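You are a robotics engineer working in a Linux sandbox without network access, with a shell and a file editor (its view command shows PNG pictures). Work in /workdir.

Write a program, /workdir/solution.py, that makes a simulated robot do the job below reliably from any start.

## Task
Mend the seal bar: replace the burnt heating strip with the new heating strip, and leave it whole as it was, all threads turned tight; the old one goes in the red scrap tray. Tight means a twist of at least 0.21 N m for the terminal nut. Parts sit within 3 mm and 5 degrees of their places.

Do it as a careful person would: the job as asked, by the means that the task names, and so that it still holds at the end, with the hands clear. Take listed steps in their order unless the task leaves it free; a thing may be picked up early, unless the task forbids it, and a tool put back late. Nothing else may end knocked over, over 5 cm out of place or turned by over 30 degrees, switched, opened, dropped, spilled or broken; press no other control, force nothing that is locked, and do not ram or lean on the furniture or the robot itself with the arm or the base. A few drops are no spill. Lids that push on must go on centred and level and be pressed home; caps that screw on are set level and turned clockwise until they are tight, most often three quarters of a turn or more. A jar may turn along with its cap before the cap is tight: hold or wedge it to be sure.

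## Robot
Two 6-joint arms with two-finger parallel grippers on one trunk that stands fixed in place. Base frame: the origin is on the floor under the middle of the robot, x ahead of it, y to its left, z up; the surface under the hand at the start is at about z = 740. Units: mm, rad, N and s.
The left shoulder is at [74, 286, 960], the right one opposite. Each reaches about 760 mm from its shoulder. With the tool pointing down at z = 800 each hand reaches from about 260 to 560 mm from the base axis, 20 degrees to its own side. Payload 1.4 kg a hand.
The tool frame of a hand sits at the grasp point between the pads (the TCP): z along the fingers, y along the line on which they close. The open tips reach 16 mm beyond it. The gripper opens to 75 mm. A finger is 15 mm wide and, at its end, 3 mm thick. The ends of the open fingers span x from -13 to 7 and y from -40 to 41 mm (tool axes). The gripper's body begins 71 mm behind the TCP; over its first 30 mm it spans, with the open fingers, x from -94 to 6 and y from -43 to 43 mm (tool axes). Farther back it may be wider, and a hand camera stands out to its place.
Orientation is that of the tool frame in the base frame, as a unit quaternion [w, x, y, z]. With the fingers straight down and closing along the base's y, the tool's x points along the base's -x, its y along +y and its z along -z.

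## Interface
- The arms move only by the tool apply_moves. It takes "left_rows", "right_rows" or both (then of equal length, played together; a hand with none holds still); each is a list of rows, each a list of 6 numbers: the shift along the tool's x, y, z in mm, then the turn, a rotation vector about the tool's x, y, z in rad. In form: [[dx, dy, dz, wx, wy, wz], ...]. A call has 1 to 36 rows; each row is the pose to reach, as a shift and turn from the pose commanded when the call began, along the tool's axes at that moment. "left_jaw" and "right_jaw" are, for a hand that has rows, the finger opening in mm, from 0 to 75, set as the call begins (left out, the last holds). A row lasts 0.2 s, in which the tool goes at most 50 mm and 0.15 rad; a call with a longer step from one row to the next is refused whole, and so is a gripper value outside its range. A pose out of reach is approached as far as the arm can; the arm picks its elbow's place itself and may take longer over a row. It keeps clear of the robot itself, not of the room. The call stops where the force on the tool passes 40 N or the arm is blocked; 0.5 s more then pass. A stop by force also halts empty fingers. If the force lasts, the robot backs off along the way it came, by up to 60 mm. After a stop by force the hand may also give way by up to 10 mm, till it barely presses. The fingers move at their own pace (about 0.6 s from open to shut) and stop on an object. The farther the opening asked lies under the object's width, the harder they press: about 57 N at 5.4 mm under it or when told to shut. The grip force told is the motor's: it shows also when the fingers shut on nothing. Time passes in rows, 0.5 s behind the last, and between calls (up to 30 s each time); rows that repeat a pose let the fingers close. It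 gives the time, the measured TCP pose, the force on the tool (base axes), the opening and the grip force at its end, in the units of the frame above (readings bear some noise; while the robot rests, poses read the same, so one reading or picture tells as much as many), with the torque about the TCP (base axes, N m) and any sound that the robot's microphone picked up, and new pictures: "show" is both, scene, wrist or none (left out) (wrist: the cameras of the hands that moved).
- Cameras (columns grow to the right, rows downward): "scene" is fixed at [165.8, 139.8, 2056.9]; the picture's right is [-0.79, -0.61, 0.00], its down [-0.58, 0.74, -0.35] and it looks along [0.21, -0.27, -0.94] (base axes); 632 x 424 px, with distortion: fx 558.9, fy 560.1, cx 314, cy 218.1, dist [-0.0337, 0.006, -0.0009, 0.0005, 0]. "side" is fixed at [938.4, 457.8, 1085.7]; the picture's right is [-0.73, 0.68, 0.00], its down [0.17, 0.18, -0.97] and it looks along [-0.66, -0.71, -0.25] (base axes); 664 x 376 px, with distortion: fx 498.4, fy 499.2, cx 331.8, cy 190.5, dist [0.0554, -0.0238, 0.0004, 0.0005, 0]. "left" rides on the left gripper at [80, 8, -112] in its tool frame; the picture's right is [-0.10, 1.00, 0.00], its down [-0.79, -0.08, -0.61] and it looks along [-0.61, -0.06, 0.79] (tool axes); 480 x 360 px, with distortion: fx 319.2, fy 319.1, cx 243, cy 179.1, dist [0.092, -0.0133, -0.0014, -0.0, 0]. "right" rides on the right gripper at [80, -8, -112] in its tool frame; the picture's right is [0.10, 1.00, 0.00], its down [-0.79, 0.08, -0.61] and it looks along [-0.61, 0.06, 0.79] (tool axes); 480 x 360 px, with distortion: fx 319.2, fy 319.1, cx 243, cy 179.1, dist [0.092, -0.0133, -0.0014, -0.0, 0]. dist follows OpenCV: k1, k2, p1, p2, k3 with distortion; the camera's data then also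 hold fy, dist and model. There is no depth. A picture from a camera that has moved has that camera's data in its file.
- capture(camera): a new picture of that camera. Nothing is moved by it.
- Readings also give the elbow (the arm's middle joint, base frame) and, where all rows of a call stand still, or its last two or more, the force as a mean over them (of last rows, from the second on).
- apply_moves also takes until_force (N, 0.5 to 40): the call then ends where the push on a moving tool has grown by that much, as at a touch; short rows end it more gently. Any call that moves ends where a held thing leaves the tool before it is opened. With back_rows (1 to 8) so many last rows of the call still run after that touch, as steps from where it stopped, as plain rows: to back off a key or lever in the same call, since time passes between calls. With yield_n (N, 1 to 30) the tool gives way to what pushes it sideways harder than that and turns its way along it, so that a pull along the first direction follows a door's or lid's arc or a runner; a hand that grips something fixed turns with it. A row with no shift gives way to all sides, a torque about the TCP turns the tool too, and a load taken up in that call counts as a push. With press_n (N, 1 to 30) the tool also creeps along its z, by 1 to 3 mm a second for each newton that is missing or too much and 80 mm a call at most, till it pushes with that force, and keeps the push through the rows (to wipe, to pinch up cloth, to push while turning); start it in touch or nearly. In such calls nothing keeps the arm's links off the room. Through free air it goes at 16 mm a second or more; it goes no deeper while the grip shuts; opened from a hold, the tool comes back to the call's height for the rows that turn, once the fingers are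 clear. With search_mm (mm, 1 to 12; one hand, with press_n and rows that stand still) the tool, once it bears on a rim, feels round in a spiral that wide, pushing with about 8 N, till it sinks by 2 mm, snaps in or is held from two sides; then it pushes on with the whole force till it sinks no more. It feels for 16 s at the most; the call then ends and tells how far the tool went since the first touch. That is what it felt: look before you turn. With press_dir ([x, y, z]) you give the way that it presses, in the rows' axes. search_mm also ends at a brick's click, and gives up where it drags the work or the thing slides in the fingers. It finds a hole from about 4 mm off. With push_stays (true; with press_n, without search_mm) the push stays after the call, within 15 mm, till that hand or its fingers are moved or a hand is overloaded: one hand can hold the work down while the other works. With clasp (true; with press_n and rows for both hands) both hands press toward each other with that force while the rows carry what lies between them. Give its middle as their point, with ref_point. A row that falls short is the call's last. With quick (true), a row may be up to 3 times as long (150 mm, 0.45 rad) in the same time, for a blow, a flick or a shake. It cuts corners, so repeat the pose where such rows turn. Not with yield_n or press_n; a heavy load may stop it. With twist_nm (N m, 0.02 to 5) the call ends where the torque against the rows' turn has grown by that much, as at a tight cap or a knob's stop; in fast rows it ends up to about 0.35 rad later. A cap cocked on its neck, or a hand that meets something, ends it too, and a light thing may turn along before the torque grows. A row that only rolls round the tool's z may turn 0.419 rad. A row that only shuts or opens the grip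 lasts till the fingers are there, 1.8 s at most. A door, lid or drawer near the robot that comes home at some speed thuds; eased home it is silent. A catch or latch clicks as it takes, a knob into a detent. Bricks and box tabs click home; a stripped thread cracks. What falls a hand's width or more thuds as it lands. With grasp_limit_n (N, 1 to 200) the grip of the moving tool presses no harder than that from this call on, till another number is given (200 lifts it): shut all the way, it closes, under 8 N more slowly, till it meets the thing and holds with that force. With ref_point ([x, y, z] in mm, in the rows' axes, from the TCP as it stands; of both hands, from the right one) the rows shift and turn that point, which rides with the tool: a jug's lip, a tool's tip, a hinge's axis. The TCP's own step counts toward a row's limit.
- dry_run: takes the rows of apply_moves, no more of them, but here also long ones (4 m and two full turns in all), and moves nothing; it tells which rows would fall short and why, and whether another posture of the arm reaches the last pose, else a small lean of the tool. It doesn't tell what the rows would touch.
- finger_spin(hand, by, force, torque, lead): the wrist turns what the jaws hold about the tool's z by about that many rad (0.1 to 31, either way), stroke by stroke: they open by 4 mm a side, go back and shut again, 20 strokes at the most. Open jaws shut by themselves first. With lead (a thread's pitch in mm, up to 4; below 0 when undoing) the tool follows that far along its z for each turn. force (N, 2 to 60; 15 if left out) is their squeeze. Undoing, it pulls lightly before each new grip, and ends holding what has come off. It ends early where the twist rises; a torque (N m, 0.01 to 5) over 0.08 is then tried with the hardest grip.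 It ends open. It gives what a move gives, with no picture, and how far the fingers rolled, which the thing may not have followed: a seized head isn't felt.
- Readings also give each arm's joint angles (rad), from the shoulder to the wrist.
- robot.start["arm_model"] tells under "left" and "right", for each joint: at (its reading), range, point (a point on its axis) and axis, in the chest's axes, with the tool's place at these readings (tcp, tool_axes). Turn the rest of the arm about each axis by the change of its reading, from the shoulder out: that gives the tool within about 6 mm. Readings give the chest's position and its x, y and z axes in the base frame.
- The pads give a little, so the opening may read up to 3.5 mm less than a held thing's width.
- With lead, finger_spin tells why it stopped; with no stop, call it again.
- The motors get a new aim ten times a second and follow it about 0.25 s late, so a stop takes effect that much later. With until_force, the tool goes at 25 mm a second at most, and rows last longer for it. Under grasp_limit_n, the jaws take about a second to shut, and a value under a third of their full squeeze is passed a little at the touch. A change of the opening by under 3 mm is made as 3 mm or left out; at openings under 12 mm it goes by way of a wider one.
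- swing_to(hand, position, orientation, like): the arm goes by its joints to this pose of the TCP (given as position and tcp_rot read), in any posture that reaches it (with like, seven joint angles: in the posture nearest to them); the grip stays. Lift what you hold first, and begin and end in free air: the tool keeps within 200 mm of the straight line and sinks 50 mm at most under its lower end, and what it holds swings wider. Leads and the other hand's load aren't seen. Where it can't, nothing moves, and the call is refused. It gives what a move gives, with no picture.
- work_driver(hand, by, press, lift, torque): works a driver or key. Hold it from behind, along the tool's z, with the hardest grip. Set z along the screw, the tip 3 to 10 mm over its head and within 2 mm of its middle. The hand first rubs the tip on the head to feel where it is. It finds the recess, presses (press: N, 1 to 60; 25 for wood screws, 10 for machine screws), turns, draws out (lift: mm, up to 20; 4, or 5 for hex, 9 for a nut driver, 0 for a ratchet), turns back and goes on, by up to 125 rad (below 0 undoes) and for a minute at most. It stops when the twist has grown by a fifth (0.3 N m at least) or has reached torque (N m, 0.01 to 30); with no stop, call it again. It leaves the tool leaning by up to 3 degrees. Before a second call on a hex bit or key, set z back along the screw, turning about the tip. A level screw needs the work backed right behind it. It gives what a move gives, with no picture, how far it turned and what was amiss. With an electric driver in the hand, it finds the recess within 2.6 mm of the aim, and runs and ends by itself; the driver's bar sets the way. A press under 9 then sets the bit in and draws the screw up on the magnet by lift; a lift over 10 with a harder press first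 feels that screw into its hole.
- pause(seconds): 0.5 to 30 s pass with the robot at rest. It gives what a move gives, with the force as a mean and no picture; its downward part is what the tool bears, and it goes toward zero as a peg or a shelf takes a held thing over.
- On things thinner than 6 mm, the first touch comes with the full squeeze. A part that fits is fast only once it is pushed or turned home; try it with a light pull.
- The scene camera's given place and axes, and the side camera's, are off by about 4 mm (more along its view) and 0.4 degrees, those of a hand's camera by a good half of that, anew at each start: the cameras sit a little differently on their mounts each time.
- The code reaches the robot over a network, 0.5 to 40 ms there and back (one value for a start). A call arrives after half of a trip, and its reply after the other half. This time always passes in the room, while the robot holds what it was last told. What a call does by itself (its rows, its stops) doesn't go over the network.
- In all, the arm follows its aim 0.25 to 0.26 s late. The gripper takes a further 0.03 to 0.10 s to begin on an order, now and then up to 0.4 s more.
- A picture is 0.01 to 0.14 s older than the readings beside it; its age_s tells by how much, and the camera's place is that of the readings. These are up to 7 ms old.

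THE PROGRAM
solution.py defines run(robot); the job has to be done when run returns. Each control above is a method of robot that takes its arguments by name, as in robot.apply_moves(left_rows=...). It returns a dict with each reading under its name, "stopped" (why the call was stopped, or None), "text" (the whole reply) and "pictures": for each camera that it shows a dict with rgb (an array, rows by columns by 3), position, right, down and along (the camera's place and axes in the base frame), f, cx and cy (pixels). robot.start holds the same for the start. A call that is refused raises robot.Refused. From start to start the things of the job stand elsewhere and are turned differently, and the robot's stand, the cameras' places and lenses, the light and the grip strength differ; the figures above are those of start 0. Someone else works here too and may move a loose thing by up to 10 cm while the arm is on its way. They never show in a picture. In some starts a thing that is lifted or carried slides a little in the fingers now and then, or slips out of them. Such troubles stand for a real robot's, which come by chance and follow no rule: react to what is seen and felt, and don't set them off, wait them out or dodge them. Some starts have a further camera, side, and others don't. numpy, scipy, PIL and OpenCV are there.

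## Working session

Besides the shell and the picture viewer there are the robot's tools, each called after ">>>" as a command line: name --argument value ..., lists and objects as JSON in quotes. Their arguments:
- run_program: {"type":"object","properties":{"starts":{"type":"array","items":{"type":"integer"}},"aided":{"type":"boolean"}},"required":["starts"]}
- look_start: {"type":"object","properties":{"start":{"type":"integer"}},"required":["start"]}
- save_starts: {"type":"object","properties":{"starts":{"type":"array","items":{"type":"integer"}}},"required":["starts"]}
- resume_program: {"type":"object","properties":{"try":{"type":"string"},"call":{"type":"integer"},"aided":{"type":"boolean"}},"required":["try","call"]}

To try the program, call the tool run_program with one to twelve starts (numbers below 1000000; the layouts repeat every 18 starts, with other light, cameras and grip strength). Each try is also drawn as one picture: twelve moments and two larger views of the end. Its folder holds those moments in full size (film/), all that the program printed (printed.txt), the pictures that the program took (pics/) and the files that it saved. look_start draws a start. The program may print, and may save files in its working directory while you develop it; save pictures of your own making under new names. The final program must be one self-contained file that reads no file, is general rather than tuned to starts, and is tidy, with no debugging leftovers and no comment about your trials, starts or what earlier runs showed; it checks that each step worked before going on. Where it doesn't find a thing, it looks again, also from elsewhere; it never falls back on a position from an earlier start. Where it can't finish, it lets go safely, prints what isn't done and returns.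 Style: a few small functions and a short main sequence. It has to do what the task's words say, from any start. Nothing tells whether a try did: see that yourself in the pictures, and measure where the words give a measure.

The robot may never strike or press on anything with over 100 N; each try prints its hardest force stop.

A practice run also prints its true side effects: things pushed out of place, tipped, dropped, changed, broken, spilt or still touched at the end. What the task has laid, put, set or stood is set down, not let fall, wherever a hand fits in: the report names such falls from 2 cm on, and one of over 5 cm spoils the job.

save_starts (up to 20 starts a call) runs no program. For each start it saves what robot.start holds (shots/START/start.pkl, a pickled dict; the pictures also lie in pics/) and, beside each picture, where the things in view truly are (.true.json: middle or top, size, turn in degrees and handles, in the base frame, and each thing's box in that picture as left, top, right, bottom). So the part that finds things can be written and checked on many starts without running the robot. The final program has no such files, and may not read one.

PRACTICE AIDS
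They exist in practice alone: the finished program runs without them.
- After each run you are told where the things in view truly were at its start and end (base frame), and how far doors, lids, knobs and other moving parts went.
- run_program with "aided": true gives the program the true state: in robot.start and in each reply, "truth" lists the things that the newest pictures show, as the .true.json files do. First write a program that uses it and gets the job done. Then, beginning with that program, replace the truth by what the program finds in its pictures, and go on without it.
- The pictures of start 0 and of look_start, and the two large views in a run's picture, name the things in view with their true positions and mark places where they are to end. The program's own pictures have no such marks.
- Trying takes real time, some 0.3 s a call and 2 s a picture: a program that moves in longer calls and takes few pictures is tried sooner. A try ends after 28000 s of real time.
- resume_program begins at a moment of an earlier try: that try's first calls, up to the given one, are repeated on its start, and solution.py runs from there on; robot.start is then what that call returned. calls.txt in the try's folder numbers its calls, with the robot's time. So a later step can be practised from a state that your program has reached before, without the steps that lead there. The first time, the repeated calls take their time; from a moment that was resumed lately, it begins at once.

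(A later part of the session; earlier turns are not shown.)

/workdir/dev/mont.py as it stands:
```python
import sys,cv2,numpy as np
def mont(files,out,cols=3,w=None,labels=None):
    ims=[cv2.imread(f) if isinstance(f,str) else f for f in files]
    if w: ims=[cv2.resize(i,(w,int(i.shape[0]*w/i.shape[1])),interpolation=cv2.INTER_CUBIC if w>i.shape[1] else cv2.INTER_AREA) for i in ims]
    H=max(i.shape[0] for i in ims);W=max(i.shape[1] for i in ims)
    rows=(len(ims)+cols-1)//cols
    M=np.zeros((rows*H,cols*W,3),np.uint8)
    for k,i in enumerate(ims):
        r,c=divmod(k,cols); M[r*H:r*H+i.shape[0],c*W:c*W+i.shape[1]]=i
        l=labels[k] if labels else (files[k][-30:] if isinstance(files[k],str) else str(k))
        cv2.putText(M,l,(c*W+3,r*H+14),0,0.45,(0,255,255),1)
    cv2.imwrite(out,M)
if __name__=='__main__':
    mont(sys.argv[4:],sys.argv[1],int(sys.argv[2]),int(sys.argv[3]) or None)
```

```bash
cd /workdir/dev; sed -n 760,1100p main.py
```

```text
            cost, turn = min(((arm.strain(part.place @ t @ grip, heights), t) for t in part.turns), key=lambda c: c[0])
            cost += lean ** 2 + 0.1 * (arm.aside is not None)
            for way, place in ways:
                if cost + way >= best[0]:
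                    break
                total = cost + way + arm.strain(support.place @ place @ grip, heights)
                best = min(best, (total, arm, grip, turn, place), key=lambda b: b[0])
        if best[0] == np.inf:
            raise Mishap(f"neither arm can move the {part.name}")
        return best[1:]

    def approach(self, arm, part, grip):
        """Brings the open fingers round the part, looking on the way."""
        self.use(arm, part.place[:3, 3])
        high = up(part.place @ grip @ flat(z=-40), 20)
        arm.goto(up(high, max(0, TABLE + CARRY + 15 - high[2, 3])), jaw=part.width + 16)
        self.look(arm, part)
        arm.goto(up(part.place @ grip, 18), pace=20)
        self.look(arm, part)
        arm.goto(part.place @ grip, pace=6)

    def take(self, arm, part, grip):
        self.approach(arm, part, grip)
        arm.move(jaw=0)
        if not -4 < arm.opening - part.width < 2:
            raise Mishap(f"the fingers missed the {part.name}")
        offset = gap(inv(arm.where()) @ part.place @ grip, np.eye(4)) * [1, 0, 1, 0, 1, 0]
        arm.hold = arm.gripped = nudge(np.eye(4), offset) @ inv(grip)
        arm.load, part.lay = part, part.place
        self.mounted = [other for other in self.mounted if other is not part]
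        arm.rise(pace=7)
        self.look(arm)

    def let_go(self, arm, part):
        """Opens the fingers and looks whether the part stays at its place."""
        arm.move(arm.where())
        arm.move(up(arm.where(), 25), pace=10, jaw=part.width + 16)
        self.look(arm, part)

    def put(self, arm, support, place):
        """Sets the load down at a place on the support. What has to end under the beam is slid there, tail first."""
        def over(height, slid=1.0):
            goal = support.place @ place
            way = max(0, BEAM[0] + 15 - carry(goal, (-arm.load.tail, 0, 0))[0]) / max(goal[0, 0], 0.5)
            return arm.holding(goal, height, (way * (1 - slid), 0), 25 * (way > 0 and height > 10))

        arm.goto(over(TABLE + CARRY - (support.place @ place)[2, 3], 0))
        if support is self.tray:
            self.find([self.tray], self.tray.place, least=0.4)
            arm.goto(over(CARRY - 5, 0), over(16, 0), over(16), pace=15)
        else:
            arm.goto(over(30), pace=20)
        self.look(arm, *[support] * (support is self.rest))
        arm.move(over(10), over(-4), pace=5)
        self.let_go(arm, arm.unload(support.place @ place))

    def offset(self, part, seat):
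        """Where a part, or the tail of a long one, is from a seat on the bar."""
        return carry(inv(self.bar.place @ seat) @ part.place, (-part.tail, 0, 0)) + (part.tail, 0, 0)

    def sink(self, arm, seat, at, rim, middle):
        """Taps round a spot till the load sinks below a rim, and gives the spot where it did."""
        for last, spot in zip([TAPS[0], *TAPS] + middle, TAPS + middle):
            arm.move(at(rim + 3.5, last), at(rim + 3.5, spot), at(rim - 6.5, spot), pace=4)
            if self.offset(arm.load, seat)[2] < rim - 3.7:
                return spot
        raise Mishap(f"the {arm.load.name} does not go on")

    def thread(self, arm, seat):
        """Lowers the load over a stud, or the cover over the strip, down to its seat. A long part goes tail first, as
        the camera shows that end; its far end sways as it sinks, till it catches."""
        part, floor = arm.load, NUT_TURNS * (arm.load in self.nuts)
        top = part.rims[0] + 8

        def at(height, spot=(0, 0), far=None, sway=0.0):
            return arm.holding(self.bar.place @ seat, height, spot, max(top - height, 8) if far is None else far - height, sway)

        arm.goto(at(CARRY + 5 - seat[2, 3]))
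        self.look(arm)
        arm.goto(at(top + 8 * (part is self.cover)), pace=12)
        if not self.look(arm):
            raise Mishap("the bar is not seen clearly")
        spot = -0.8 * (inv(self.bar.place @ seat) @ arm.where())[:2, 0]    # a load looks a little farther off than it is
        for rim in part.rims:
            spot = self.sink(arm, seat, at, rim, spot)
        if part.tail:
            arm.move(*[at(2 + (rim - 8) * 0.8 ** k, spot + (np.sin(1.3 * k), 0), top * (1 - k / 32),
                          5 * np.sin(0.8 * k) * np.sin(0.1 * k) ** 0.5) for k in range(32)])
            arm.move(at(-1.5, spot, far=-1), pace=5)
        else:
            arm.move(at(floor - 4, spot - (2.5 * (part in self.clamps), 0)), pace=3)    # keep a clamp off the cover's end
        self.look(arm)
        if (np.abs(self.offset(part, seat) - (0, 0, floor)) > (4.5, 4, 3.5)).any():
            raise Mishap(f"the {part.name} does not go down")
        self.mounted.append(arm.unload(up(self.bar.place @ seat, floor)))
        if part is self.cover:
            self.centre(arm, seat)
        self.let_go(arm, part)
        if part.tail:
            self.check_far_end(arm, part)

    def centre(self, arm, seat):
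        """Slides the cover along the bar till it leaves room for both clamps."""
        for _ in range(4):
            self.look(arm, self.cover)
            miss, before = self.offset(self.cover, seat)[0], arm.where()
            if abs(miss) < 0.8:
                break
            arm.move(pose(-miss * self.cover.place[:3, 0]) @ before)
            self.cover.place = flat(*gap(arm.where(), before)[:2]) @ self.cover.place

    def check_far_end(self, arm, part):
        level, R = part.place, part.place[:3, :3]
        lever = levered(R[:, 0] * part.tail) @ block_diag(R, R)
        self.peer(arm, part, carry(level, (part.tail - 10, 0, 0)), lever @ leeway(0.5, 0.5, 0.1, 0, 3, 1) @ lever.T)
        if 2 * part.tail * part.place[2, 0] > 9:
            raise Mishap(f"the far end of the {part.name} is not down")
        part.place = level

    def transfer(self, part, support, places):
        """Moves a part to one of the places on the support."""
        arm, grip, turn, place = self.plan(part, support, places)
        part.place = part.place @ turn
        if support is not self.bar:
            part.refuge = support, place
        elif part not in self.mounted:
            part.refuge = self.jig, inv(self.jig.place) @ part.place
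        self.take(arm, part, grip)
        if support is self.bar:
            self.thread(arm, place)
        else:
            self.put(arm, support, place)

    def lies_on(self, part, support):
        return (np.abs((inv(support.place) @ part.place)[:2, 3]) < (30 if part.tail else 205, 40)).all()

    def park(self, part):
        """Lays a small part on a free patch of the bench."""
        if self.lies_on(part, self.jig):
            free = distance_transform_edt(self.heights() == TABLE)[::10, ::10] * CELL > 14
            spots = [flat(*p, TABLE, yaw) for p in MAP[::10, ::10][free] for yaw in np.arange(8) * np.pi / 4]
            self.transfer(part, self.jig, [inv(self.jig.place) @ spot for spot in spots])

    def park_cover(self):
        """Lays the cover on the strip rest, on the side that the new strip leaves free."""
        if self.lies_on(self.cover, self.jig):
            side = -np.sign((inv(self.rest.place) @ self.new.place)[1, 3])
            self.transfer(self.cover, self.rest, [flat(0, 25 * side, 14) @ turn for turn in self.cover.turns])

    def scrap(self):
        if not self.lies_on(self.old, self.tray):
            self.transfer(self.old, self.tray, [flat(z=5) @ turn for turn in self.old.turns])

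    def refit(self, part):
        self.transfer(part, self.bar, [part.seat @ turn for turn in part.turns])

    # ------------------------------------------------------------ the nuts

    def face(self, nut, way):
        """Brings the hand that can turn the nut farthest round it. Gives the arm and the grips of one stroke, which
        runs anticlockwise for the way 1 and clockwise for -1."""
        heights, options = self.heights(), []
        nut.place = pose(nut.place[:3, 3])
        for arm, lean in product(self.arms, LEANS):
            grips = [pinch(nut.grips[0][0], arm.bearing(nut.place[:3, 3]) + way * h, lean) for h in np.linspace(-1.2, 1.2, 19)]
            strains = np.array([arm.strain(nut.place @ grip, heights) for grip in grips])
            runs = label(strains < 2.2)[0]
            for run in range(1, runs.max() + 1):
                steps = np.flatnonzero(runs == run)
                options.append((len(steps) / 8 - strains[steps].mean() - lean ** 2, arm, grips[steps[0]:steps[-1] + 1]))
        _, arm, grips = max(options, key=lambda o: o[0], default=(0, None, []))
        if len(grips) < 4:
            raise Mishap("neither arm can turn the nut")
        self.use(arm, nut.place[:3, 3])
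        for grip in grips[-1], grips[len(grips) // 2]:
            arm.goto(up(nut.place @ grip, 38), jaw=nut.width + 16)
            self.look(arm, nut)
        self.approach(arm, nut, grips[0])
        return arm, grips

    def stroke(self, arm, nut, grips, push=0.0, **options):
        """Shuts the fingers on the nut and turns it through the grips. Gives by how many turns."""
        before = arm.where()
        arm.move(*[up(nut.place @ grip, -push) for grip in grips[1:]], jaw=0, **options)
        if not -4 < arm.opening - nut.width < 2:
            raise Mishap("the fingers missed the nut")
        turns = gap(arm.where(), before)[5] / (2 * np.pi)
        nut.place = up(nut.place, turns)
        nut.place[2, 3] = np.clip(nut.place[2, 3], TABLE + nut.seat[2, 3], TABLE + nut.seat[2, 3] + NUT_TURNS)
        return abs(turns)

    def swing_back(self, arm, nut, grips):
        """Opens the fingers and takes them back to the first grip, high enough to miss the clamp."""
        lifts = np.minimum(5, np.minimum(2.5 * np.arange(len(grips)), 1.5 * np.arange(len(grips))[::-1]))
        arm.move(*[up(nut.place @ grip, lift) for grip, lift in zip(grips[::-1], lifts)], jaw=nut.width + 12)

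    def nut_height(self, arm, nut, clamp):
        """Lets go of the nut and sees how far it stands over its seat, and how the clamp under it is turned."""
        arm.move(up(arm.where(), 22), pace=10, jaw=nut.width + 16)
        self.look(arm, nut, clamp)
        return nut.place[2, 3] - TABLE - nut.seat[2, 3]

    def unscrew(self, nut, clamp, turns=NUT_TURNS + 0.5):
        arm, grips = self.face(nut, 1)
        done = self.stroke(arm, nut, grips, -0.3)
        while done < turns:
            self.swing_back(arm, nut, grips)
            done += self.stroke(arm, nut, grips, -0.3)
        if self.nut_height(arm, nut, clamp) < turns - 2.5:
            raise Mishap("the nut has not come up")

    def askew(self, clamp):
        return abs(gap(clamp.place, self.bar.place @ clamp.seat)[5]) > np.radians(3)

    def straighten(self, clamp):
        """Takes a clamp by its lip, beside the nut, and turns it into line with the bar."""
        arm, grip, _, seat = self.plan(clamp, self.bar, [clamp.seat])
        self.approach(arm, clamp, flat(17) @ grip)
        clamp.place = self.bar.place @ seat
        arm.move(clamp.place @ flat(17) @ grip, jaw=0)
        self.let_go(arm, clamp)

    def creep(self, arm, nut, end):
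        """Turns on in small steps, up to the grip `end` at most. Once the twist is reached, it adds a little more and
        tells so."""
        def turned(T, angle):
            return pose(nut.place[:3, 3]) @ flat(yaw=-angle) @ pose(-nut.place[:3, 3]) @ T

        T = arm.where()
        while arm.twist < TIGHT:
            if gap(T, nut.place @ end)[5] < 0.04:
                return False
            T = turned(T, 0.06)
            arm.move(T)
        arm.move(turned(T, 0.08))
        arm.move(arm.where())
        return True

    def tighten(self, nut, clamp):
        if self.askew(clamp):
            self.unscrew(nut, clamp, 0.3)
            self.straighten(clamp)
        arm, grips = self.face(nut, -1)
        turns, tight = 0.0, False
        while not tight and turns < NUT_TURNS + 3:
            if turns:
                self.swing_back(arm, nut, grips)
            turns += self.stroke(arm, nut, grips, 2.0 if turns < 1.5 else 0.5, twist=0.2)
            tight = self.creep(arm, nut, grips[-1])
        if self.nut_height(arm, nut, clamp) > 2.5 or not tight:
            raise Mishap("the nut has not come tight")
        if self.askew(clamp):
            raise Mishap("the clamp has turned under the nut")

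    # ------------------------------------------------------------ mishaps

    def withdraw(self, but=None):
        for arm in self.arms:
            if arm is not but and arm.aside != 0:
                arm.tuck()

    def free_hands(self):
        """Sets down what a hand still holds, and opens the fingers."""
        for arm in self.arms:
            if arm.holds():
                arm.rise()
                self.put(arm, *arm.load.refuge)
            elif arm.aside is None:
                if arm.load:
                    arm.load.lost, arm.load = True, None
                arm.move(jaw=45)

    def ground(self, part):
        """The height of the highest thing under a part."""
        points = np.concatenate([carry(part.place, solid.edges[:, 0]) for solid in part.solids])
        over = part.place[:3, 3] + (0, 0, 5000)
        depth = cast(pose(over, (np.pi, 0, 0)), self.but(part), (points - over)[:, :2] * (1, -1) / 5000)[0]
        return max(TABLE, over[2] - np.percentile(depth, 3))

    def relocate(self, part):
        """Finds a part that has dropped or was moved. If it shows nowhere else, it is where it last lay."""
        near, part.place, part.lost = part.place, part.place if part.lay is None else part.lay, False
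        last = part.place
        with suppress(Mishap):
            for _ in range(2):
                self.find([part], near)
                if self.lies_on(part, self.jig) and norm(gap(part.place, last)[:3]) < 10:
                    part.place = last
                    break
                part.place = flat(*part.place[:2, 3], self.ground(part), np.arctan2(*part.place[1::-1, 0]))
        self.mounted = [other for other in self.mounted if other is not part] + [part] * int(self.lies_on(part, self.jig))

    def persist(self, step, *parts):
        """Does a step. After a mishap it frees the hands, finds what was lost and starts the step over."""
        for attempt in range(ATTEMPTS):
            try:
                if attempt:
                    self.free_hands()
                    for part in [part for part in self.parts if part.lost]:
                        self.relocate(part)
                for arm in self.arms if attempt == 2 else []:
                    arm.rise()
                    arm.errors = Errors()
                return step(*parts)
            except Mishap as mishap:
                print(mishap)
        raise Mishap(f"giving up after {ATTEMPTS} attempts")


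def steps_of(bench):
    steps = [("find the parts", bench.survey)]
    for nut, clamp in zip(bench.nuts, bench.clamps):
        steps += [("unscrew a nut", bench.unscrew, nut, clamp), ("lay it aside", bench.park, nut)]
    steps += [("take off a clamp", bench.park, clamp) for clamp in bench.clamps]
    steps += [("take off the cover", bench.park_cover), ("scrap the burnt strip", bench.scrap)]
    steps += [("fit the new strip", bench.refit, bench.new), ("put the cover back", bench.refit, bench.cover)]
    steps += [("put a clamp back", bench.refit, clamp) for clamp in bench.clamps]
    for nut, clamp in zip(bench.nuts, bench.clamps):
        steps += [("put a nut back", bench.refit, nut), ("tighten it", bench.tighten, nut, clamp)]
    return steps


def run(robot):
    bench = Bench(robot)
    steps = steps_of(bench)
    try:
        while steps:
            bench.persist(*steps[0][1:])
            steps.pop(0)
    except (Mishap, robot.Refused) as mishap:
        print(f"{mishap}; not done:", ", ".join(step[0] for step in steps))
    for finish in bench.free_hands, bench.withdraw:
        with suppress(Mishap, robot.Refused):
            finish()
```

```bash
cd /workdir/dev; cat dbg.py; cat sol.sh; cat ed.py; cat t25.py; cat bench.py; cat mkbench.py; cat show.sh; cat ov.py
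```

```text
"dev wrapper: logging, overlays, checkpoints"
import sys,time,pickle,traceback
sys.path.insert(0,'/workdir/dev')
import main
from main import *
np.set_printoptions(suppress=True,precision=1,linewidth=220)
deg=np.radians
def overlay(view, movers, others=(), k=2, gain=0.7):
    o = Outline(view, list(movers), list(others))
    im = cv2.resize((255 * (view.rgb[..., ::-1] / 255) ** gain).astype(np.uint8), None, fx=k, fy=k, interpolation=cv2.INTER_CUBIC)
    if len(o.P):
        off, found = o.measure(2.5)
        for p, d, f in zip(view.pixels(o.xy), off, found):
            cv2.circle(im, tuple(np.round(((p + .5) * k - .5) * 8).astype(int)), 8, (255, 0, 0) if f > .4 and abs(d) < 1 else (0, 0, 255), -1, cv2.LINE_AA, 3)
    return im
def six(v): return '(%.1f %.1f %.1f|%.1f %.1f %.1f)'%(*v[:3],*np.degrees(v[3:]))
def yaw_of(T): return np.degrees(np.arctan2(T[1,0],T[0,0]))
class Logged:
    def __init__(s, robot):
        s.robot, s.start, s.Refused, s.log, s.n = robot, robot.start, robot.Refused, [dict(call='start', r=robot.start,n=0)], 0
    def __getattr__(s, name):
        if name.startswith('__'): raise AttributeError(name)
        def f(**kw):
            r = getattr(s.robot, name)(**kw); s.n += 1
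            s.log.append(dict(call=name, kw=kw, r=r, n=s.n))
            odd=[k for k in r if ' ' in k and not k.startswith(('left_','right_','chest','stops so far')) and 'joints allow' not in k]
            if r.get('stopped') or odd: say('  !!',s.n,r.get('stopped'),[(k,r[k]) for k in odd if k!=r.get('stopped')][:4])
            return r
        return f
    def __reduce__(s): return (type(None), ())
    def truths(s,*names):
        r=[l['r'] for l in s.log if 'truth' in l['r'] and l['r'].get('pictures')]
        return [(t['name'][:9],t.get('centre'),t.get('yaw'),t.get('tilt')) for t in r[-1]['truth'] if 'centre' in t and any(n in t['name'] for n in names)] if r else ''
OUT=None;R=None;last={};FITS=[]
SOLIDS={'jig':'JIG','seal bar':'BAR','scrap tray':'TRAY','strip rest':'REST','new strip':'NEW_STRIP','burnt strip':'OLD_STRIP','cover':'COVER','end clamp':'CLAMP','terminal nut':'NUT','palm':'PALM'}
def slim(p): return (p.name+('' if p.name!='finger' else '+' if p.solids[0].corners[:,1].max()>1 else '-'),p.place.copy())
def fat(name,place): return Part(name,main.FINGERS[1 if name[-1]=='+' else -1] if name.startswith('finger') else getattr(main,SOLIDS[name]),place)
def records(run):
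    log={l['n']:l['r'] for l in pickle.load(open(f'/workdir/runs/{run}/log.pkl','rb'))}
    for f in pickle.load(open(f'/workdir/runs/{run}/fits.pkl','rb')):
        r=log[f['n']]
        if not r.get('pictures'): continue
        f['view']=View(list(r['pictures'].values())[0],f['place']);f['truth']=r.get('truth');f['camera']=list(r['pictures'])[0]
        f['movers']=[fat(*p) for p in f['movers']];f['others']=[fat(*p) for p in f['others']];yield f
def say(*a):
    print(*a,file=OUT,flush=True)
def patch(cls,name):
    def deco(f):
        old=getattr(cls,name)
        setattr(cls,name,lambda *a,**k:f(old,*a,**k))
    return deco
@patch(main,'fit')
def _(old,view,movers,*a,**k):
    r=old(view,movers,*a,**k);last.setdefault('fits',[]).append((movers[0].name,r[1]))
    FITS.append(dict(n=R.n if R else 0,place=view.place.copy(),movers=[slim(p) for p in movers],others=[slim(p) for p in a[0]],args=a[1:],kw=k,result=r));return r
@patch(main,'search')
def _(old,view,movers,*a):
    r=old(view,movers,*a);P=r[1]@movers[0].place;say('  search',movers[0].name,'%.2f'%r[0],P[:3,3],'%.1f'%yaw_of(P));return r
@patch(Arm,'sight')
def _(old,A,view,movers,others,doubt,*a):
    T=A.where();m=old(A,view,movers,others,doubt,*a);sh=last['fits'][-1][1];P=movers[0].place
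    if sh: last['line']+=' | %s %.2f'%(movers[0].name[:9],sh)+('' if m is None else ' arm'+six(gap(A.where(),T)) if movers[0].name=='jig' else ' %.1f %.1f %.1f %.1f°'%(*gap(m@P,P)[:3],np.degrees(gap(m@P,P)[5]))+(' pitch %.1f'%np.degrees((m@P)[2,0]) if abs((m@P)[2,0])>1e-3 else ''))
    return m
@patch(Arm,'sight_load')
def _(old,A,view,others):
    F=flat(z=12);H=A.gripped
    try: old(A,view,others)
    finally: last['line']+=' | load %.2f %.2f '%tuple(f[1] for f in last['fits'][-2:])+six(gap(inv(F)@A.hold@inv(H)@F,np.eye(4)))
@patch(Arm,'picture')
def _(old,A):
    m=A.mount;last['view']=v=old(A)
    if not A.errors.errors: say('  fingers %.2f'%last['fits'][-1][1],six(gap(A.mount,m)))
    return v
@patch(Bench,'look')
def _(old,B,A,*t,**k):
    last['line']=''
    try: return old(B,A,*t,**k)
    finally:
        if A.load:
            P=inv(B.bar.place)@A.load.place;e={'new strip':-158,'cover':-144}.get(A.load.name,0)
            if abs(P[1,3])<10: last['line']+=' at %s'%carry(P,(e,0,0))+(' far %s'%carry(P,(-e,0,0)) if e else '')
        say('  look',R.n,last['line']+'');cv2.imwrite(f'ov_{R.n:03d}.jpg',overlay(last['view'],B.parts,A.hand()))
@patch(Arm,'move')
def _(old,A,*g,**k):
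    try: return old(A,*g,**k)
    finally:
        r=R.log[-1]['r']
        if VERBOSE and k.get('pace')!=4 and (k.get('pace',35)<8 or len(g)>2 or not g or VERBOSE>1) and A.side+'_opening' in r:
            say('    move',R.n,A.side[0],six(gap(A.where(),g[-1])) if g else '','F',np.array(r[A.side+'_ft_force']),'M %.2f jaw %.1f'%(A.twist,A.opening))
@patch(Bench,'plan')
def _(old,B,part,support,places):
    t=time.time();A,grip,turn,place=r=old(B,part,support,places);P=support.place@place
    say('  plan %.1fs'%(time.time()-t),A.side,'lean %.0f'%np.degrees(np.arccos(-grip[2,2])),'grip',grip[:3,3],'to',P[:3,3],'%.0f'%yaw_of(P));return r
@patch(Bench,'face')
def _(old,B,nut,way):
    A,g=r=old(B,nut,way);say('  face',A.side,'lean %.0f'%np.degrees(np.arccos(-g[0][2,2])),len(g));return r
VERBOSE=1
def _mishap(self,*a):
    Exception.__init__(self,*a);say('  MISHAP',R.n,*a,'<'.join(f.name for f in traceback.extract_stack()[-2:-9:-1] if f.filename.endswith('main.py')))
Mishap.__init__=_mishap
@patch(Bench,'offset')
def _(old,B,part,seat):
    P=inv(B.bar.place@seat)@part.place;say('    at',old(B,part,seat),carry(P,(part.tail,0,0)) if part.tail else '');return old(B,part,seat)
@patch(Bench,'relocate')
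def _(old,B,part):
    old(B,part);say('  relocated',part.name,part.place[:3,3],'%.0f'%yaw_of(part.place))
def go(robot,resume=None,until=None,extra=None,back=0):
    global OUT,R
    OUT=open('dbg.txt','w');R=robot=Logged(robot);first=0
    try:
        if resume:
            R.n=resume[1];first,B=pickle.load(open('/workdir/runs/%s/ck_%d.pkl'%resume,'rb'));B.robot=R;first-=back
            for A in B.arms:
                A.robot=R
                if 'tucked' in A.__dict__: A.aside=0 if A.__dict__.pop('tucked') else None
            F=Bench(type('X',(),dict(start=pickle.load(open('/workdir/shots/0/start.pkl','rb')))))
            def allparts(b): return [b.jig,b.bar,b.tray,b.rest,b.new,b.old,b.cover,*b.clamps,*b.nuts]
            for p,f in zip(allparts(B),allparts(F)): p.__dict__.update({k:v for k,v in f.__dict__.items() if k!='place' and (k not in ('lay','refuge','lost') or k not in p.__dict__)})
            for o,f in [(B,F),*zip(B.arms,F.arms)]: o.__dict__.update({k:v for k,v in f.__dict__.items() if k not in o.__dict__})
        else: B=Bench(R)
        steps=steps_of(B)
        for k in range(first,until or len(steps)):
            name,step,*parts=steps[k];say('STEP',k,name,'n=%d t=%.0f'%(R.n,R.log[-1]['r'].get('t',0)))
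            B.persist(step,*parts)
            say('  truth',R.truths('heating','cover','end clamp','terminal'))
            pickle.dump((k+1,B),open(f'ck_{R.n}.pkl','wb'))
        if extra: extra(B)
        else: B.withdraw()
        say('DONE')
    except Exception as e:
        say(traceback.format_exc());print('FAILED',repr(e))
    finally:
        pickle.dump(R.log,open('log.pkl','wb'));pickle.dump(FITS,open('fits.pkl','wb'))
TRACE=0
def trace(A,what):
    if TRACE:
        r=R.capture(camera=A.side);cv2.imwrite(f'tr_{R.n:03d}.jpg',r['pictures'][A.side]['rgb'][...,::-1])
        say('    trace',R.n,what,'tip z %.1f'%carry(A.where(),(0,0,14.7))[2],R.truths('end clamp','terminal'))
@patch(Bench,'stroke')
def _(old,B,A,*a,**k):
    r=old(B,A,*a,**k);trace(A,'stroke');return r
@patch(Bench,'swing_back')
def _(old,B,A,*a,**k):
    r=old(B,A,*a,**k);trace(A,'back');return r
#!/bin/bash
cat > /workdir/solution.py <<X
import sys
sys.path.insert(0,'/workdir/dev')
import dbg
def run(robot):
    dbg.go(robot$1)
X
date
"tiny editing helpers for main.py"
s=open('/workdir/dev/main.py').read()
def sub(old,new,count=1):
    global s
    assert s.count(old)>=1,old
    s=s.replace(old,new,count)
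def between(a,b,new):
    global s
    i=s.index(a);j=s.index(b,i) if b else len(s)
    s=s[:i]+new+s[j:]
def save(): open('/workdir/dev/main.py','w').write(s)
import sys,time
from dbg import *
import dbg
fit0=main.fit.__closure__
run=sys.argv[1];ns=[int(a) for a in sys.argv[2:]]
dbg.R=None
for f in records(run):
    if f['n'] in ns and f['movers'][0].name=='jig':
        frame,doubt=f['args'][:2]
        print(f['n'],'share %.2f'%f['result'][1],'doubt',np.sqrt(np.diag(doubt))*[1,1,1,57,57,57],six(gap(f['result'][0]@frame,frame)))
        best=None
        for k,tries in ((1,600),(1,4000),(4,4000),(16,4000),(16,20000)):
            t=time.time();m,sh,info=main.fit(f['view'],f['movers'],f['others'],frame,doubt*k,tries)
            print('   x%d %d: %.2f'%(k,tries,sh),six(gap(m@frame,frame)),'%.1fs'%(time.time()-t))
            if best is None or sh>best[0]: best=sh,m
        cv2.imwrite(f'/workdir/view/o_{f["n"]}.jpg',overlay(f['view'],[p.moved(best[1]) for p in f['movers']],f['others']))
"bench.py module kind step: shares of true and of false fits, and how well a fit comes back from a disturbed start"
import sys,pickle,importlib,time,numpy as np
from multiprocessing import Pool
import cv2;cv2.setNumThreads(1)
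M=importlib.import_module(sys.argv[1]);kinds=sys.argv[2].split(',');step=int(sys.argv[3])
SOLIDS={'jig':'JIG','seal bar':'BAR','scrap tray':'TRAY','strip rest':'REST','new strip':'NEW_STRIP','burnt strip':'OLD_STRIP','cover':'COVER','end clamp':'CLAMP','terminal nut':'NUT','palm':'PALM'}
def fat(name,place): return M.Part(name,M.FINGERS[1 if name[-1]=='+' else -1] if name.startswith('finger') else getattr(M,SOLIDS[name]),place)
D=pickle.load(open(sys.argv[4] if len(sys.argv)>4 else '/tmp/b31.pkl','rb'))
def one(i):
    f=D[i];v=M.View(f['pic'],f['place']);mv=[fat(*p) for p in f['movers']];ot=[fat(*p) for p in f['others']];frame,doubt=f['args'][:2]
    rng=np.random.default_rng(i);m,sh,info=M.fit(v,mv,ot,frame,doubt,600)
    L=np.linalg.cholesky(doubt);x=L@rng.normal(size=6)*1.2;d=frame@M.pose(x[:3],x[3:])@M.inv(frame)@m
    m2,sh2,_=M.fit(v,[p.moved(d) for p in mv],ot,frame,doubt,600);back=M.gap(m2@d@frame,m@frame)
    x=rng.normal(size=3)*[1,1,0];x*=(16+3*np.sqrt(doubt[0,0]))/np.linalg.norm(x);d=M.pose(x)@m
    m3,sh3,_=M.fit(v,[p.moved(d) for p in mv],ot,frame,doubt,600)
    if np.linalg.norm(M.gap(m3@d@frame,m@frame)[:3])<5: sh3=0
    return f['run'][-2:],f['n'],sh,sh3,np.linalg.norm(back[:3]),M.gap(m@frame,frame),f['result'][1]
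if __name__=='__main__':
  for kind in kinds:
    I=[i for i,f in enumerate(D) if f['movers'][0][0].startswith(kind) and (f['args'][2:]or(600,))[0]!=1000 and np.diag(f['args'][1])[0]>0.1][::step];t=time.time()
    with Pool(2) as p: R=p.map(one,I)
    sh,fa,back=(np.array([r[k] for r in R]) for k in (2,3,4))
    q=lambda a,ps:' '.join('%.2f'%x for x in np.percentile(a,ps))
    print(kind,len(R),'true 1/5/25/50%:',q(sh,[1,5,25,50]),'| false 50/90/99%:',q(fa,[50,90,99]),'| back 50/90/97%:',q(back,[50,90,97]),'| %.0fs'%(time.time()-t))
    print('   worst',[(r[0],r[1],round(float(r[2]),2)) for r in sorted(R,key=lambda r:r[2])[:7]])
    pickle.dump(R,open(f'/tmp/res_{sys.argv[1]}_{kind}.pkl','wb'))
"collects fits of hand pictures into a light benchmark file"
import sys,glob,os
from dbg import *
import dbg
out=[]
for run in sys.argv[2:]:
    log={l['n']:l['r'] for l in pickle.load(open(f'/workdir/runs/{run}/log.pkl','rb'))}
    seen=set()
    for f in pickle.load(open(f'/workdir/runs/{run}/fits.pkl','rb')):
        r=log[f['n']]
        if not r.get('pictures') or 'scene' in r['pictures']: continue
        f['run']=run;f['pic']=list(r['pictures'].values())[0];f['truth']=r.get('truth');out.append(f)
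pickle.dump(out,open(sys.argv[1],'wb'));print(len(out))
#!/bin/bash
# compact view of a dbg.txt: drops the routine nut strokes
f=/workdir/runs/$1/dbg.txt
awk -v from=${2:-0} -v to=${3:-99} '/^STEP/{k=$2; nut=($0~/unscrew|tighten/); c=0} {if(k<from||k>to)next} /^    move/{if(nut){c++; buf[c%6]=$0; if(c<=3)print; next}} {if(nut&&c>3){for(i=(c-5>4?c-5:4);i<=c;i++)print buf[i%6]; c=0} print}' $f | cut -c1-${4:-250}
"ov.py RUN N NAME [k x0 y0 x1 y1]: before/after overlays of the recorded fits"
from dbg import *
run,n,name=sys.argv[1],int(sys.argv[2]),sys.argv[3]
k,x0,y0,x1,y1=map(int,sys.argv[4:9]) if len(sys.argv)>4 else (2,0,0,480,360)
f=[f for f in records(run) if f['n']==n and f['movers'][0].name.startswith(name)][0]
m=f['result'][0];v=f['view'];s=np.s_[y0*k:y1*k,x0*k:x1*k]
print(f['result'][1],six(gap(m@f['args'][0],f['args'][0])),'prior',six(np.sqrt(np.diag(f['args'][1]))))
cv2.imwrite('/workdir/view/a.png',np.hstack([overlay(v,[p.moved(M) for p in f['movers']],f['others'],k=k)[s] for M in (np.eye(4),m)]))
```

```bash
cd /workdir/dev; python3 t25.py 031_start46 174 176; python3 t25.py 031_start48 345 347; python3 mont.py /workdir/view/m.jpg 2 800 /workdir/view/o_174.jpg /workdir/view/o_176.jpg /workdir/view/o_345.jpg /workdir/view/o_347.jpg
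```

```text
174 share 0.38 doubt [1.8 1.8 1.5 0.5 0.5 0.5] (2.1 1.6 1.7|0.1 -0.2 1.4)
   x1 600: 0.56 (1.8 2.4 2.8|0.1 -0.4 0.4) 0.3s
   x1 4000: 0.55 (1.8 2.4 2.8|0.1 -0.4 0.4) 0.4s
   x4 4000: 0.38 (1.7 3.0 3.6|-0.1 -0.5 0.4) 0.3s
   x16 4000: 0.38 (1.8 3.2 3.7|-0.2 -0.5 0.4) 0.4s
   x16 20000: 0.38 (1.8 3.2 3.7|-0.2 -0.4 0.4) 1.4s
176 share 0.35 doubt [1.8 1.7 1.5 0.5 0.4 0.5] (0.2 0.0 3.7|-0.1 -0.4 0.2)
   x1 600: 0.47 (0.3 -0.1 3.8|-0.1 -0.4 0.2) 0.2s
   x1 4000: 0.47 (0.3 -0.1 3.8|-0.1 -0.4 0.2) 0.3s
   x4 4000: 0.47 (0.2 0.0 4.1|-0.2 -0.5 0.2) 0.4s
   x16 4000: 0.46 (0.2 0.3 4.1|-0.7 -0.5 0.3) 0.4s
   x16 20000: 0.46 (0.2 0.3 4.2|-0.5 -0.5 0.2) 1.2s
345 share 0.43 doubt [3.2 2.6 3.7 0.7 1.  0.6] (-0.7 -1.7 -0.0|-0.3 0.2 -0.2)
   x1 600: 0.69 (-0.7 -1.1 1.8|-0.0 0.1 -0.2) 0.3s
   x1 4000: 0.68 (-0.7 -0.4 1.6|-0.1 0.2 -0.2) 0.4s
   x4 4000: 0.69 (-0.7 -1.1 1.8|-0.0 0.2 -0.2) 0.3s
   x16 4000: 0.69 (-0.7 -1.1 1.8|-0.0 0.2 -0.2) 0.3s
   x16 20000: 0.69 (-0.7 -1.1 1.9|-0.0 0.2 -0.2) 1.3s
347 share 0.39 doubt [2.2 2.1 2.1 0.5 0.7 0.5] (-0.4 0.1 0.4|0.1 0.2 -0.0)
   x1 600: 0.65 (-0.4 0.2 0.6|0.1 0.4 -0.0) 0.2s
   x1 4000: 0.65 (-0.4 0.2 0.6|0.1 0.4 -0.0) 0.3s
   x4 4000: 0.65 (-0.4 0.2 0.6|0.1 0.4 -0.0) 0.3s
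   x16 4000: 0.64 (-0.4 0.2 0.6|0.1 0.5 -0.0) 0.4s
   x16 20000: 0.64 (-0.4 0.2 0.6|0.1 0.5 -0.0) 1.3s
```

View /workdir/view/m.jpg

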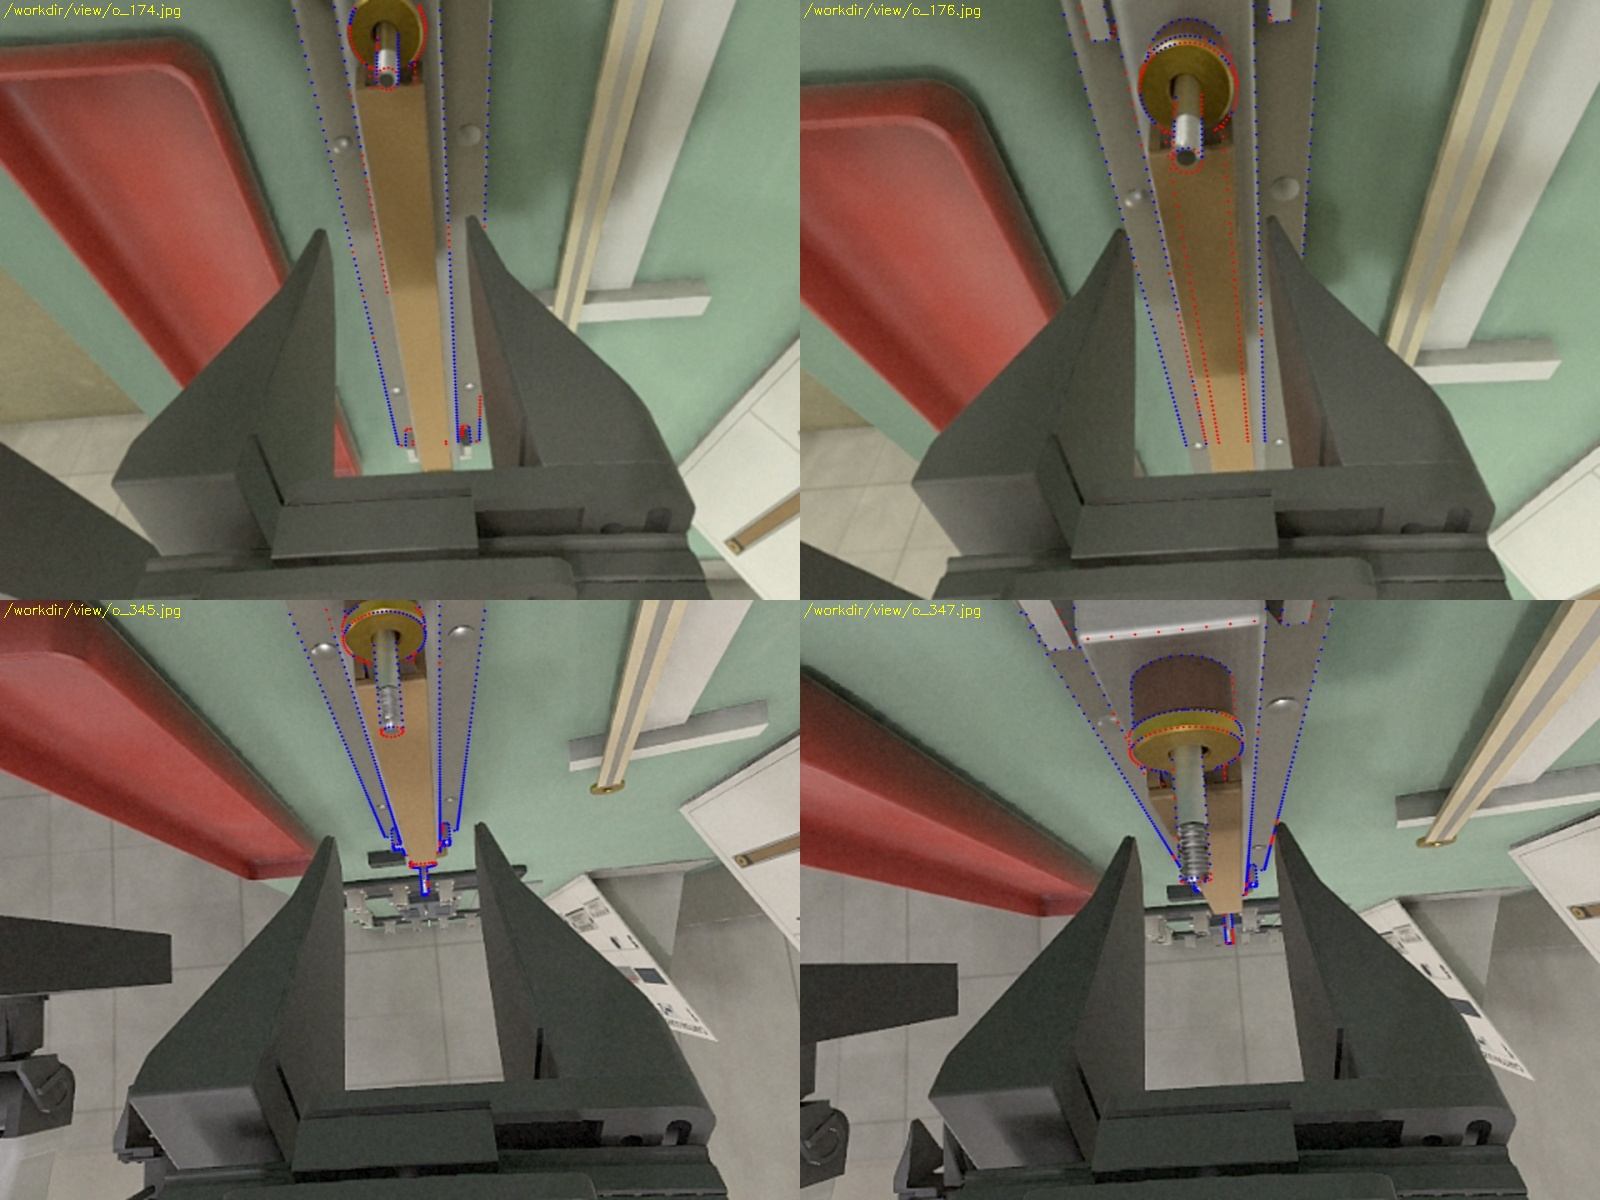

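```bash
cd /workdir; ls runs | tr '\n' ' '; echo; grep -l "left the tool" runs/*/dbg.txt runs/*/printed.txt runs/*/calls.txt 2>/dev/null; ls runs/031_start51 | grep -v ov_ | tr '\n' ' '; dev/show.sh 031_start51 4 4 220 | head -40; python3 - <<'X'
import pickle,numpy as np
s=pickle.load(open('/workdir/shots/0/start.pkl','rb'));print(np.array(s['arm_model']['right']['range']))
X
```

```text
002_start4 003_start4 004_start4 005_start4 005_start7 006_start4 007_start4 008_start4 009_start1 009_start15 009_start6 010_start1 010_start15 010_start6 011_start4 012_start4 013_start4 014_start18 014_start19 014_start21 014_start23 014_start24 014_start28 014_start30 014_start33 015_start4 016_start4 017_start4 018_start4 019_start4 020_start4 021_start4 022_start4 023_start4 024_start4 025_start4 026_start4 027_start4 028_start4 029_start4 030_start4 031_start36 031_start37 031_start39 031_start41 031_start42 031_start46 031_start48 031_start51 c1 replay 
runs/031_start51/dbg.txt
runs/031_start51/printed.txt
calls.txt ck_119.pkl ck_150.pkl ck_168.pkl ck_184.pkl ck_200.pkl ck_3.pkl ck_56.pkl ck_72.pkl dbg.txt film film.png fits.pkl log.pkl pics printed.txt solution.py STEP 4 lay it aside n=119 t=0
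  plan 0.1s right lean 0 grip [-1.2  0.  21.2] to [ 450. -340.  740.] -0
  look 121  | jig 0.89 arm(0.6 0.2 -0.1|0.0 -0.1 -0.1) | seal bar 0.86 0.9 0.1 0.0 -0.0° | terminal  0.75 -0.2 0.4 -0.3 0.0°
  look 123  | jig 0.86 arm(-0.1 -0.0 -0.1|0.0 -0.0 -0.1) | seal bar 0.83 1.0 0.2 0.0 -0.0° | terminal  0.77 0.0 0.0 -0.1 0.0°
    move 124 r (0.4 -0.2 0.8|0.0 -0.0 -0.1) F [ 0.2 -0.8  1.7] M 0.01 jaw 44.2
    move 125 r  F [ 0.9 -0.1  2.3] M -0.05 jaw 26.7
    move 126 r (0.2 -0.0 -1.7|-0.1 0.4 -0.0) F [ 0.1 -0.4 -2. ] M -0.04 jaw 26.7
  look 127  | jig 0.88 arm(0.4 -0.1 0.0|0.0 -0.1 -0.0) | seal bar 0.86 1.0 0.2 0.0 0.0° | load 0.55 0.60 (0.4 0.2 0.1|0.0 -0.1 -0.0) at [-157.6    0.3   88.2]
  !! 128 stopped in row 3 (right hand): the held thing left the tool; the commanded pose is now the measured one [('stopped in row 3 (right hand)', 'the held thing left the tool; the commanded pose is now the measured on
  MISHAP 128 stopped in row 3 (right hand): the held thing left the tool; the commanded pose is now the measured one move<goto<put<transfer<park
    move 129 r  F [-0.1  0.8 -0.2] M -0.01 jaw 45.2
  search terminal nut 0.39 [ 516.5 -348.9  799.8] 8.7
  search terminal nut 0.39 [ 516.6 -349.   799.8] 8.7
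  search terminal nut 0.39 [ 516.5 -349.   799.8] 8.7
  MISHAP 137 the terminal nut is not to be seen find<relocate<persist
  relocated terminal nut [ 374.1 -291.1  799.8] -0
  plan 0.1s right lean 0 grip [-1.2  0.  21.2] to [ 450. -340.  740.] -0
  MISHAP 140 the terminal nut is not seen at its place look<approach<take<transfer<park
  look 140  | jig 0.90 arm(0.2 0.4 0.2|0.1 -0.0 0.1) | seal bar 0.86 1.0 0.1 0.0 -0.0° | terminal  0.01
    move 141 r  F [-3.7 -0.4 -0.2] M -0.01 jaw 45.2
  search terminal nut 0.72 [ 310.7 -173.6  799.8] 26.3
  search terminal nut 0.37 [ 375.4 -161.3  756. ] 52.8
  search terminal nut 0.38 [ 375.2 -161.2  756. ] 52.8
  search terminal nut 0.37 [ 375.3 -161.2  756. ] 52.8
  MISHAP 150 the terminal nut is not to be seen find<relocate<persist
  relocated terminal nut [ 310.7 -173.6  756. ] 26
  truth [('new heati', [596.0, -240.0, 756.0], -127.0, 0), ('non-stick', [475.0, -170.0, 775.0], -135.0, 0), ('end clamp', [581.0, -63.0, 787.0], -135.0, 0), ('end clamp', [368.0, -276.0, 787.0], 45.0, 0), ('terminal ', 
[[-2.58309  3.01942]
 [-1.53589  2.05949]
 [ 0.       0.     ]
 [ 0.03491  3.05433]
 [-1.53589  1.53589]
 [ 0.03491  3.10669]
 [-2.05949  2.05949]]
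```

```bash
cd /workdir; for f in shots/0/pics/*scene*.true.json; do python3 -c "
import json,sys
for t in json.load(open('$f')): print(t)
"; done | cut -c1-330; ls /workdir/dev | tr '\n' ' '
```

```text
time_s
things
__pycache__ bench.py chain.py core.py dbg.py ed.py geo.json geo.py grid.py job.py kin.py lib.py main.py main_v1.py main_v2.py main_v3.py mkbench.py mont.py old ov.py replay.py show.sh sol.sh summ.py t1.py t10.py t11.py t12.py t13.py t14.py t15.py t16.py t17.py t18.py t19.py t2.py t20.py t21.py t22.py t23.py t24.py t25.py t3.py t4.py t5.py t6.py t7.py t8.py t9.py vis.py x1.py zoom.py 
```

```bash
cd /workdir; python3 -c "
import json,glob
for t in json.load(open(glob.glob('shots/0/pics/*scene*.true.json')[0]))['things']: print(t)
" | cut -c1-300; tail -c 2500 runs/031_start51/printed.txt; grep -n "truth" runs/031_start51/dbg.txt | cut -c1-600 | tail -4; ls runs/031_start51/film
```

```text
{'name': 'new heating strip', 'centre': [526.0, -239.0, 756.0], 'size': [338.0, 22.0, 4.0], 'yaw': -132.0, 'tilt': 0, 'foot_top_z': [754.0, 758.0], 'box': [230, 195, 330, 216]}
{'name': 'non-stick cover', 'centre': [439.0, -206.0, 775.0], 'size': [288.0, 22.0, 16.0], 'yaw': -135.0, 'tilt': 0, 'foot_top_z': [767.0, 783.0], 'box': [258, 219, 375, 242]}
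{'name': 'end clamp', 'centre': [546.0, -99.0, 787.0], 'size': [39.0, 26.0, 14.0], 'yaw': -135.0, 'tilt': 0, 'foot_top_z': [780.0, 794.0], 'box': [246, 229, 263, 242]}
{'name': 'end clamp', 'centre': [333.0, -312.0, 787.0], 'size': [39.0, 26.0, 14.0], 'yaw': 45.0, 'tilt': 0, 'foot_top_z': [780.0, 794.0], 'box': [369, 216, 387, 227]}
{'name': 'terminal nut', 'centre': [551.0, -94.0, 802.0], 'size': [28.0, 28.0, 16.0], 'yaw': -135.0, 'tilt': 0, 'foot_top_z': [794.0, 810.0], 'box': [244, 227, 256, 240]}
{'name': 'terminal nut', 'centre': [327.0, -318.0, 802.0], 'size': [28.0, 28.0, 16.0], 'yaw': -135.0, 'tilt': 0, 'foot_top_z': [794.0, 810.0], 'box': [375, 212, 388, 225]}
{'name': 'burnt heating strip', 'centre': [439.0, -206.0, 778.0], 'size': [338.0, 22.0, 4.0], 'yaw': -135.0, 'tilt': 0, 'foot_top_z': [776.0, 780.0]}
{'name': 'scrap', 'top': [377.0, -72.0, 744.0], 'size': [374.0, 79.0], 'yaw': -139.0}
{'name': 'red scrap tray', 'centre': [377.0, -72.0, 752.0], 'size': [380.0, 85.0, 25.0], 'yaw': -139.0, 'tilt': 0, 'foot_top_z': [740.0, 765.0], 'box': [222, 267, 383, 312]}
{'name': 'seal bar', 'centre': [439.0, -206.0, 775.0], 'size': [350.0, 32.0, 61.0], 'yaw': -135.0, 'tilt': 0, 'foot_top_z': [744.0, 805.0], 'box': [245, 217, 388, 248]}
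{'name': 'strip rest', 'centre': [544.0, -256.0, 747.0], 'size': [236.0, 100.0, 14.0], 'yaw': -132.0, 'tilt': 0, 'foot_top_z': [740.0, 754.0], 'box': [247, 172, 340, 221]}
{'name': 'leaflet', 'centre': [582.0, -495.0, 873.0], 'size': [420.0, 193.0, 265.0], 'yaw': -142.0, 'tilt': 0, 'foot_top_z': [740.0, 1005.0], 'box': [253, 43, 437, 154]}
{'name': 'figure six type block', 'centre': [81.0, -503.0, 761.0], 'size': [15.0, 26.0, 33.0], 'yaw': -135.0, 'tilt': 0, 'foot_top_z': [744.0, 777.0]}
{'name': 'figure eight type block', 'centre': [128.0, -549.0, 761.0], 'size': [15.0, 26.0, 33.0], 'yaw': -135.0, 'tilt': 0, 'foot_top_z': [744.0, 777.0]}
{'name': 'figure seven type block', 'centre': [175.0, -596.0, 761.0], 'size': [15.0, 26.0, 33.0], 'yaw': -135.0, 'tilt': 0, 'foot_top_z': [744.0, 777.0]}
stopped in row 3 (right hand): the held thing left the tool; the commanded pose is now the measured one
the terminal nut is not seen at its place
the right arm cannot reach its goal
the right arm cannot reach its goal
the right arm cannot reach its goal
the right arm cannot reach its goal
the right arm cannot reach its goal
the right arm cannot reach its goal
FAILED Mishap('giving up after 6 attempts')
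139:  truth [('new heati', [596.0, -240.0, 756.0], -127.0, 0), ('non-stick', [475.0, -170.0, 775.0], -135.0, 0), ('end clamp', [581.0, -63.0, 787.0], -135.0, 0), ('end clamp', [368.0, -276.0, 787.0], 45.0, 0), ('terminal ', [290.0, -179.0, 748.0], 166.0, 0), ('terminal ', [613.0, -144.0, 748.0], 74.0, 180), ('burnt hea', [475.0, -170.0, 778.0], -135.0, 0)]
153:  truth [('new heati', [596.0, -240.0, 756.0], -127.0, 0), ('non-stick', [474.0, -170.0, 775.0], -135.0, 0), ('end clamp', [433.0, -387.0, 747.0], 180.0, 0), ('end clamp', [368.0, -276.0, 787.0], 45.0, 0), ('terminal ', [290.0, -179.0, 748.0], 166.0, 0), ('terminal ', [613.0, -144.0, 748.0], 74.0, 180), ('burnt hea', [474.0, -170.0, 778.0], -135.0, 0)]
165:  truth [('new heati', [596.0, -240.0, 756.0], -127.0, 0), ('non-stick', [474.0, -170.0, 775.0], -135.0, 0), ('end clamp', [433.0, -387.0, 747.0], 180.0, 0), ('end clamp', [296.0, -239.0, 747.0], -1.0, 0), ('terminal ', [290.0, -179.0, 748.0], 166.0, 0), ('terminal ', [613.0, -144.0, 748.0], 74.0, 180), ('burnt hea', [474.0, -170.0, 778.0], -135.0, 0)]
177:  truth [('new heati', [596.0, -240.0, 756.0], -127.0, 0), ('non-stick', [634.0, -268.0, 762.0], -126.0, 0), ('end clamp', [433.0, -387.0, 747.0], 180.0, 0), ('end clamp', [296.0, -239.0, 747.0], -1.0, 0), ('terminal ', [290.0, -179.0, 748.0], 166.0, 0), ('terminal ', [613.0, -144.0, 748.0], 74.0, 180), ('burnt hea', [474.0, -170.0, 778.0], -135.0, 0)]
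00_0s.png
01_27s.png
02_63s.png
03_99s.png
04_136s.png
05_173s.png
06_233s.png
07_296s.png
08_374s.png
09_440s.png
10_464s.png
11_538s.png
```

```bash
cd /workdir/dev; cat > t26.py <<'X'
"things that changed place without us, per run"
import glob,pickle,sys,numpy as np,os
for d in sorted(glob.glob('/workdir/runs/*_start*')):
    if not os.path.exists(d+'/log.pkl') or os.path.basename(d)<sys.argv[1]: continue
    try: log=pickle.load(open(d+'/log.pkl','rb'))
    except Exception as e: print(d,'?');continue
    seen={};out=[]
    for l in log:
        r=l.get('r') if isinstance(l,dict) else None
        if not r: continue
        if 'left the tool' in str(r.get('stopped')): out.append(('slip',l.get('n')))
        for t in r.get('truth') or []:
            n=t['name']
            if 'centre' in t and any(k in n for k in('tray','rest','jig','new heat','seal')):
                c=np.array(t['centre'])
                if n in seen and np.linalg.norm(c[:2]-seen[n][:2])>15 and abs(c[2]-seen[n][2])<3: out.append((n,l.get('n'),(c-seen[n]).tolist()))
                seen[n]=c
    print(os.path.basename(d),len(log),out[:5])
X
python3 t26.py 009
```

```text
009_start1 1 []
009_start15 1 []
009_start6 1 []
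010_start1 137 []
010_start15 137 []
010_start6 137 []
011_start4 113 []
012_start4 50 []
013_start4 155 []
014_start18 4 []
014_start19 4 []
014_start21 4 []
014_start23 4 []
014_start24 4 []
014_start28 4 []
014_start30 4 []
014_start33 4 []
015_start4 203 []
016_start4 56 []
017_start4 64 []
018_start4 31 []
019_start4 18 []
020_start4 32 []
021_start4 73 []
022_start4 147 []
023_start4 47 []
024_start4 192 []
025_start4 119 []
026_start4 179 []
027_start4 81 []
028_start4 71 []
029_start4 163 []
030_start4 107 []
031_start36 477 []
031_start37 193 []
031_start39 469 []
031_start41 197 []
031_start42 520 []
031_start46 221 []
031_start48 353 []
031_start51 212 [('slip', 128)]
```

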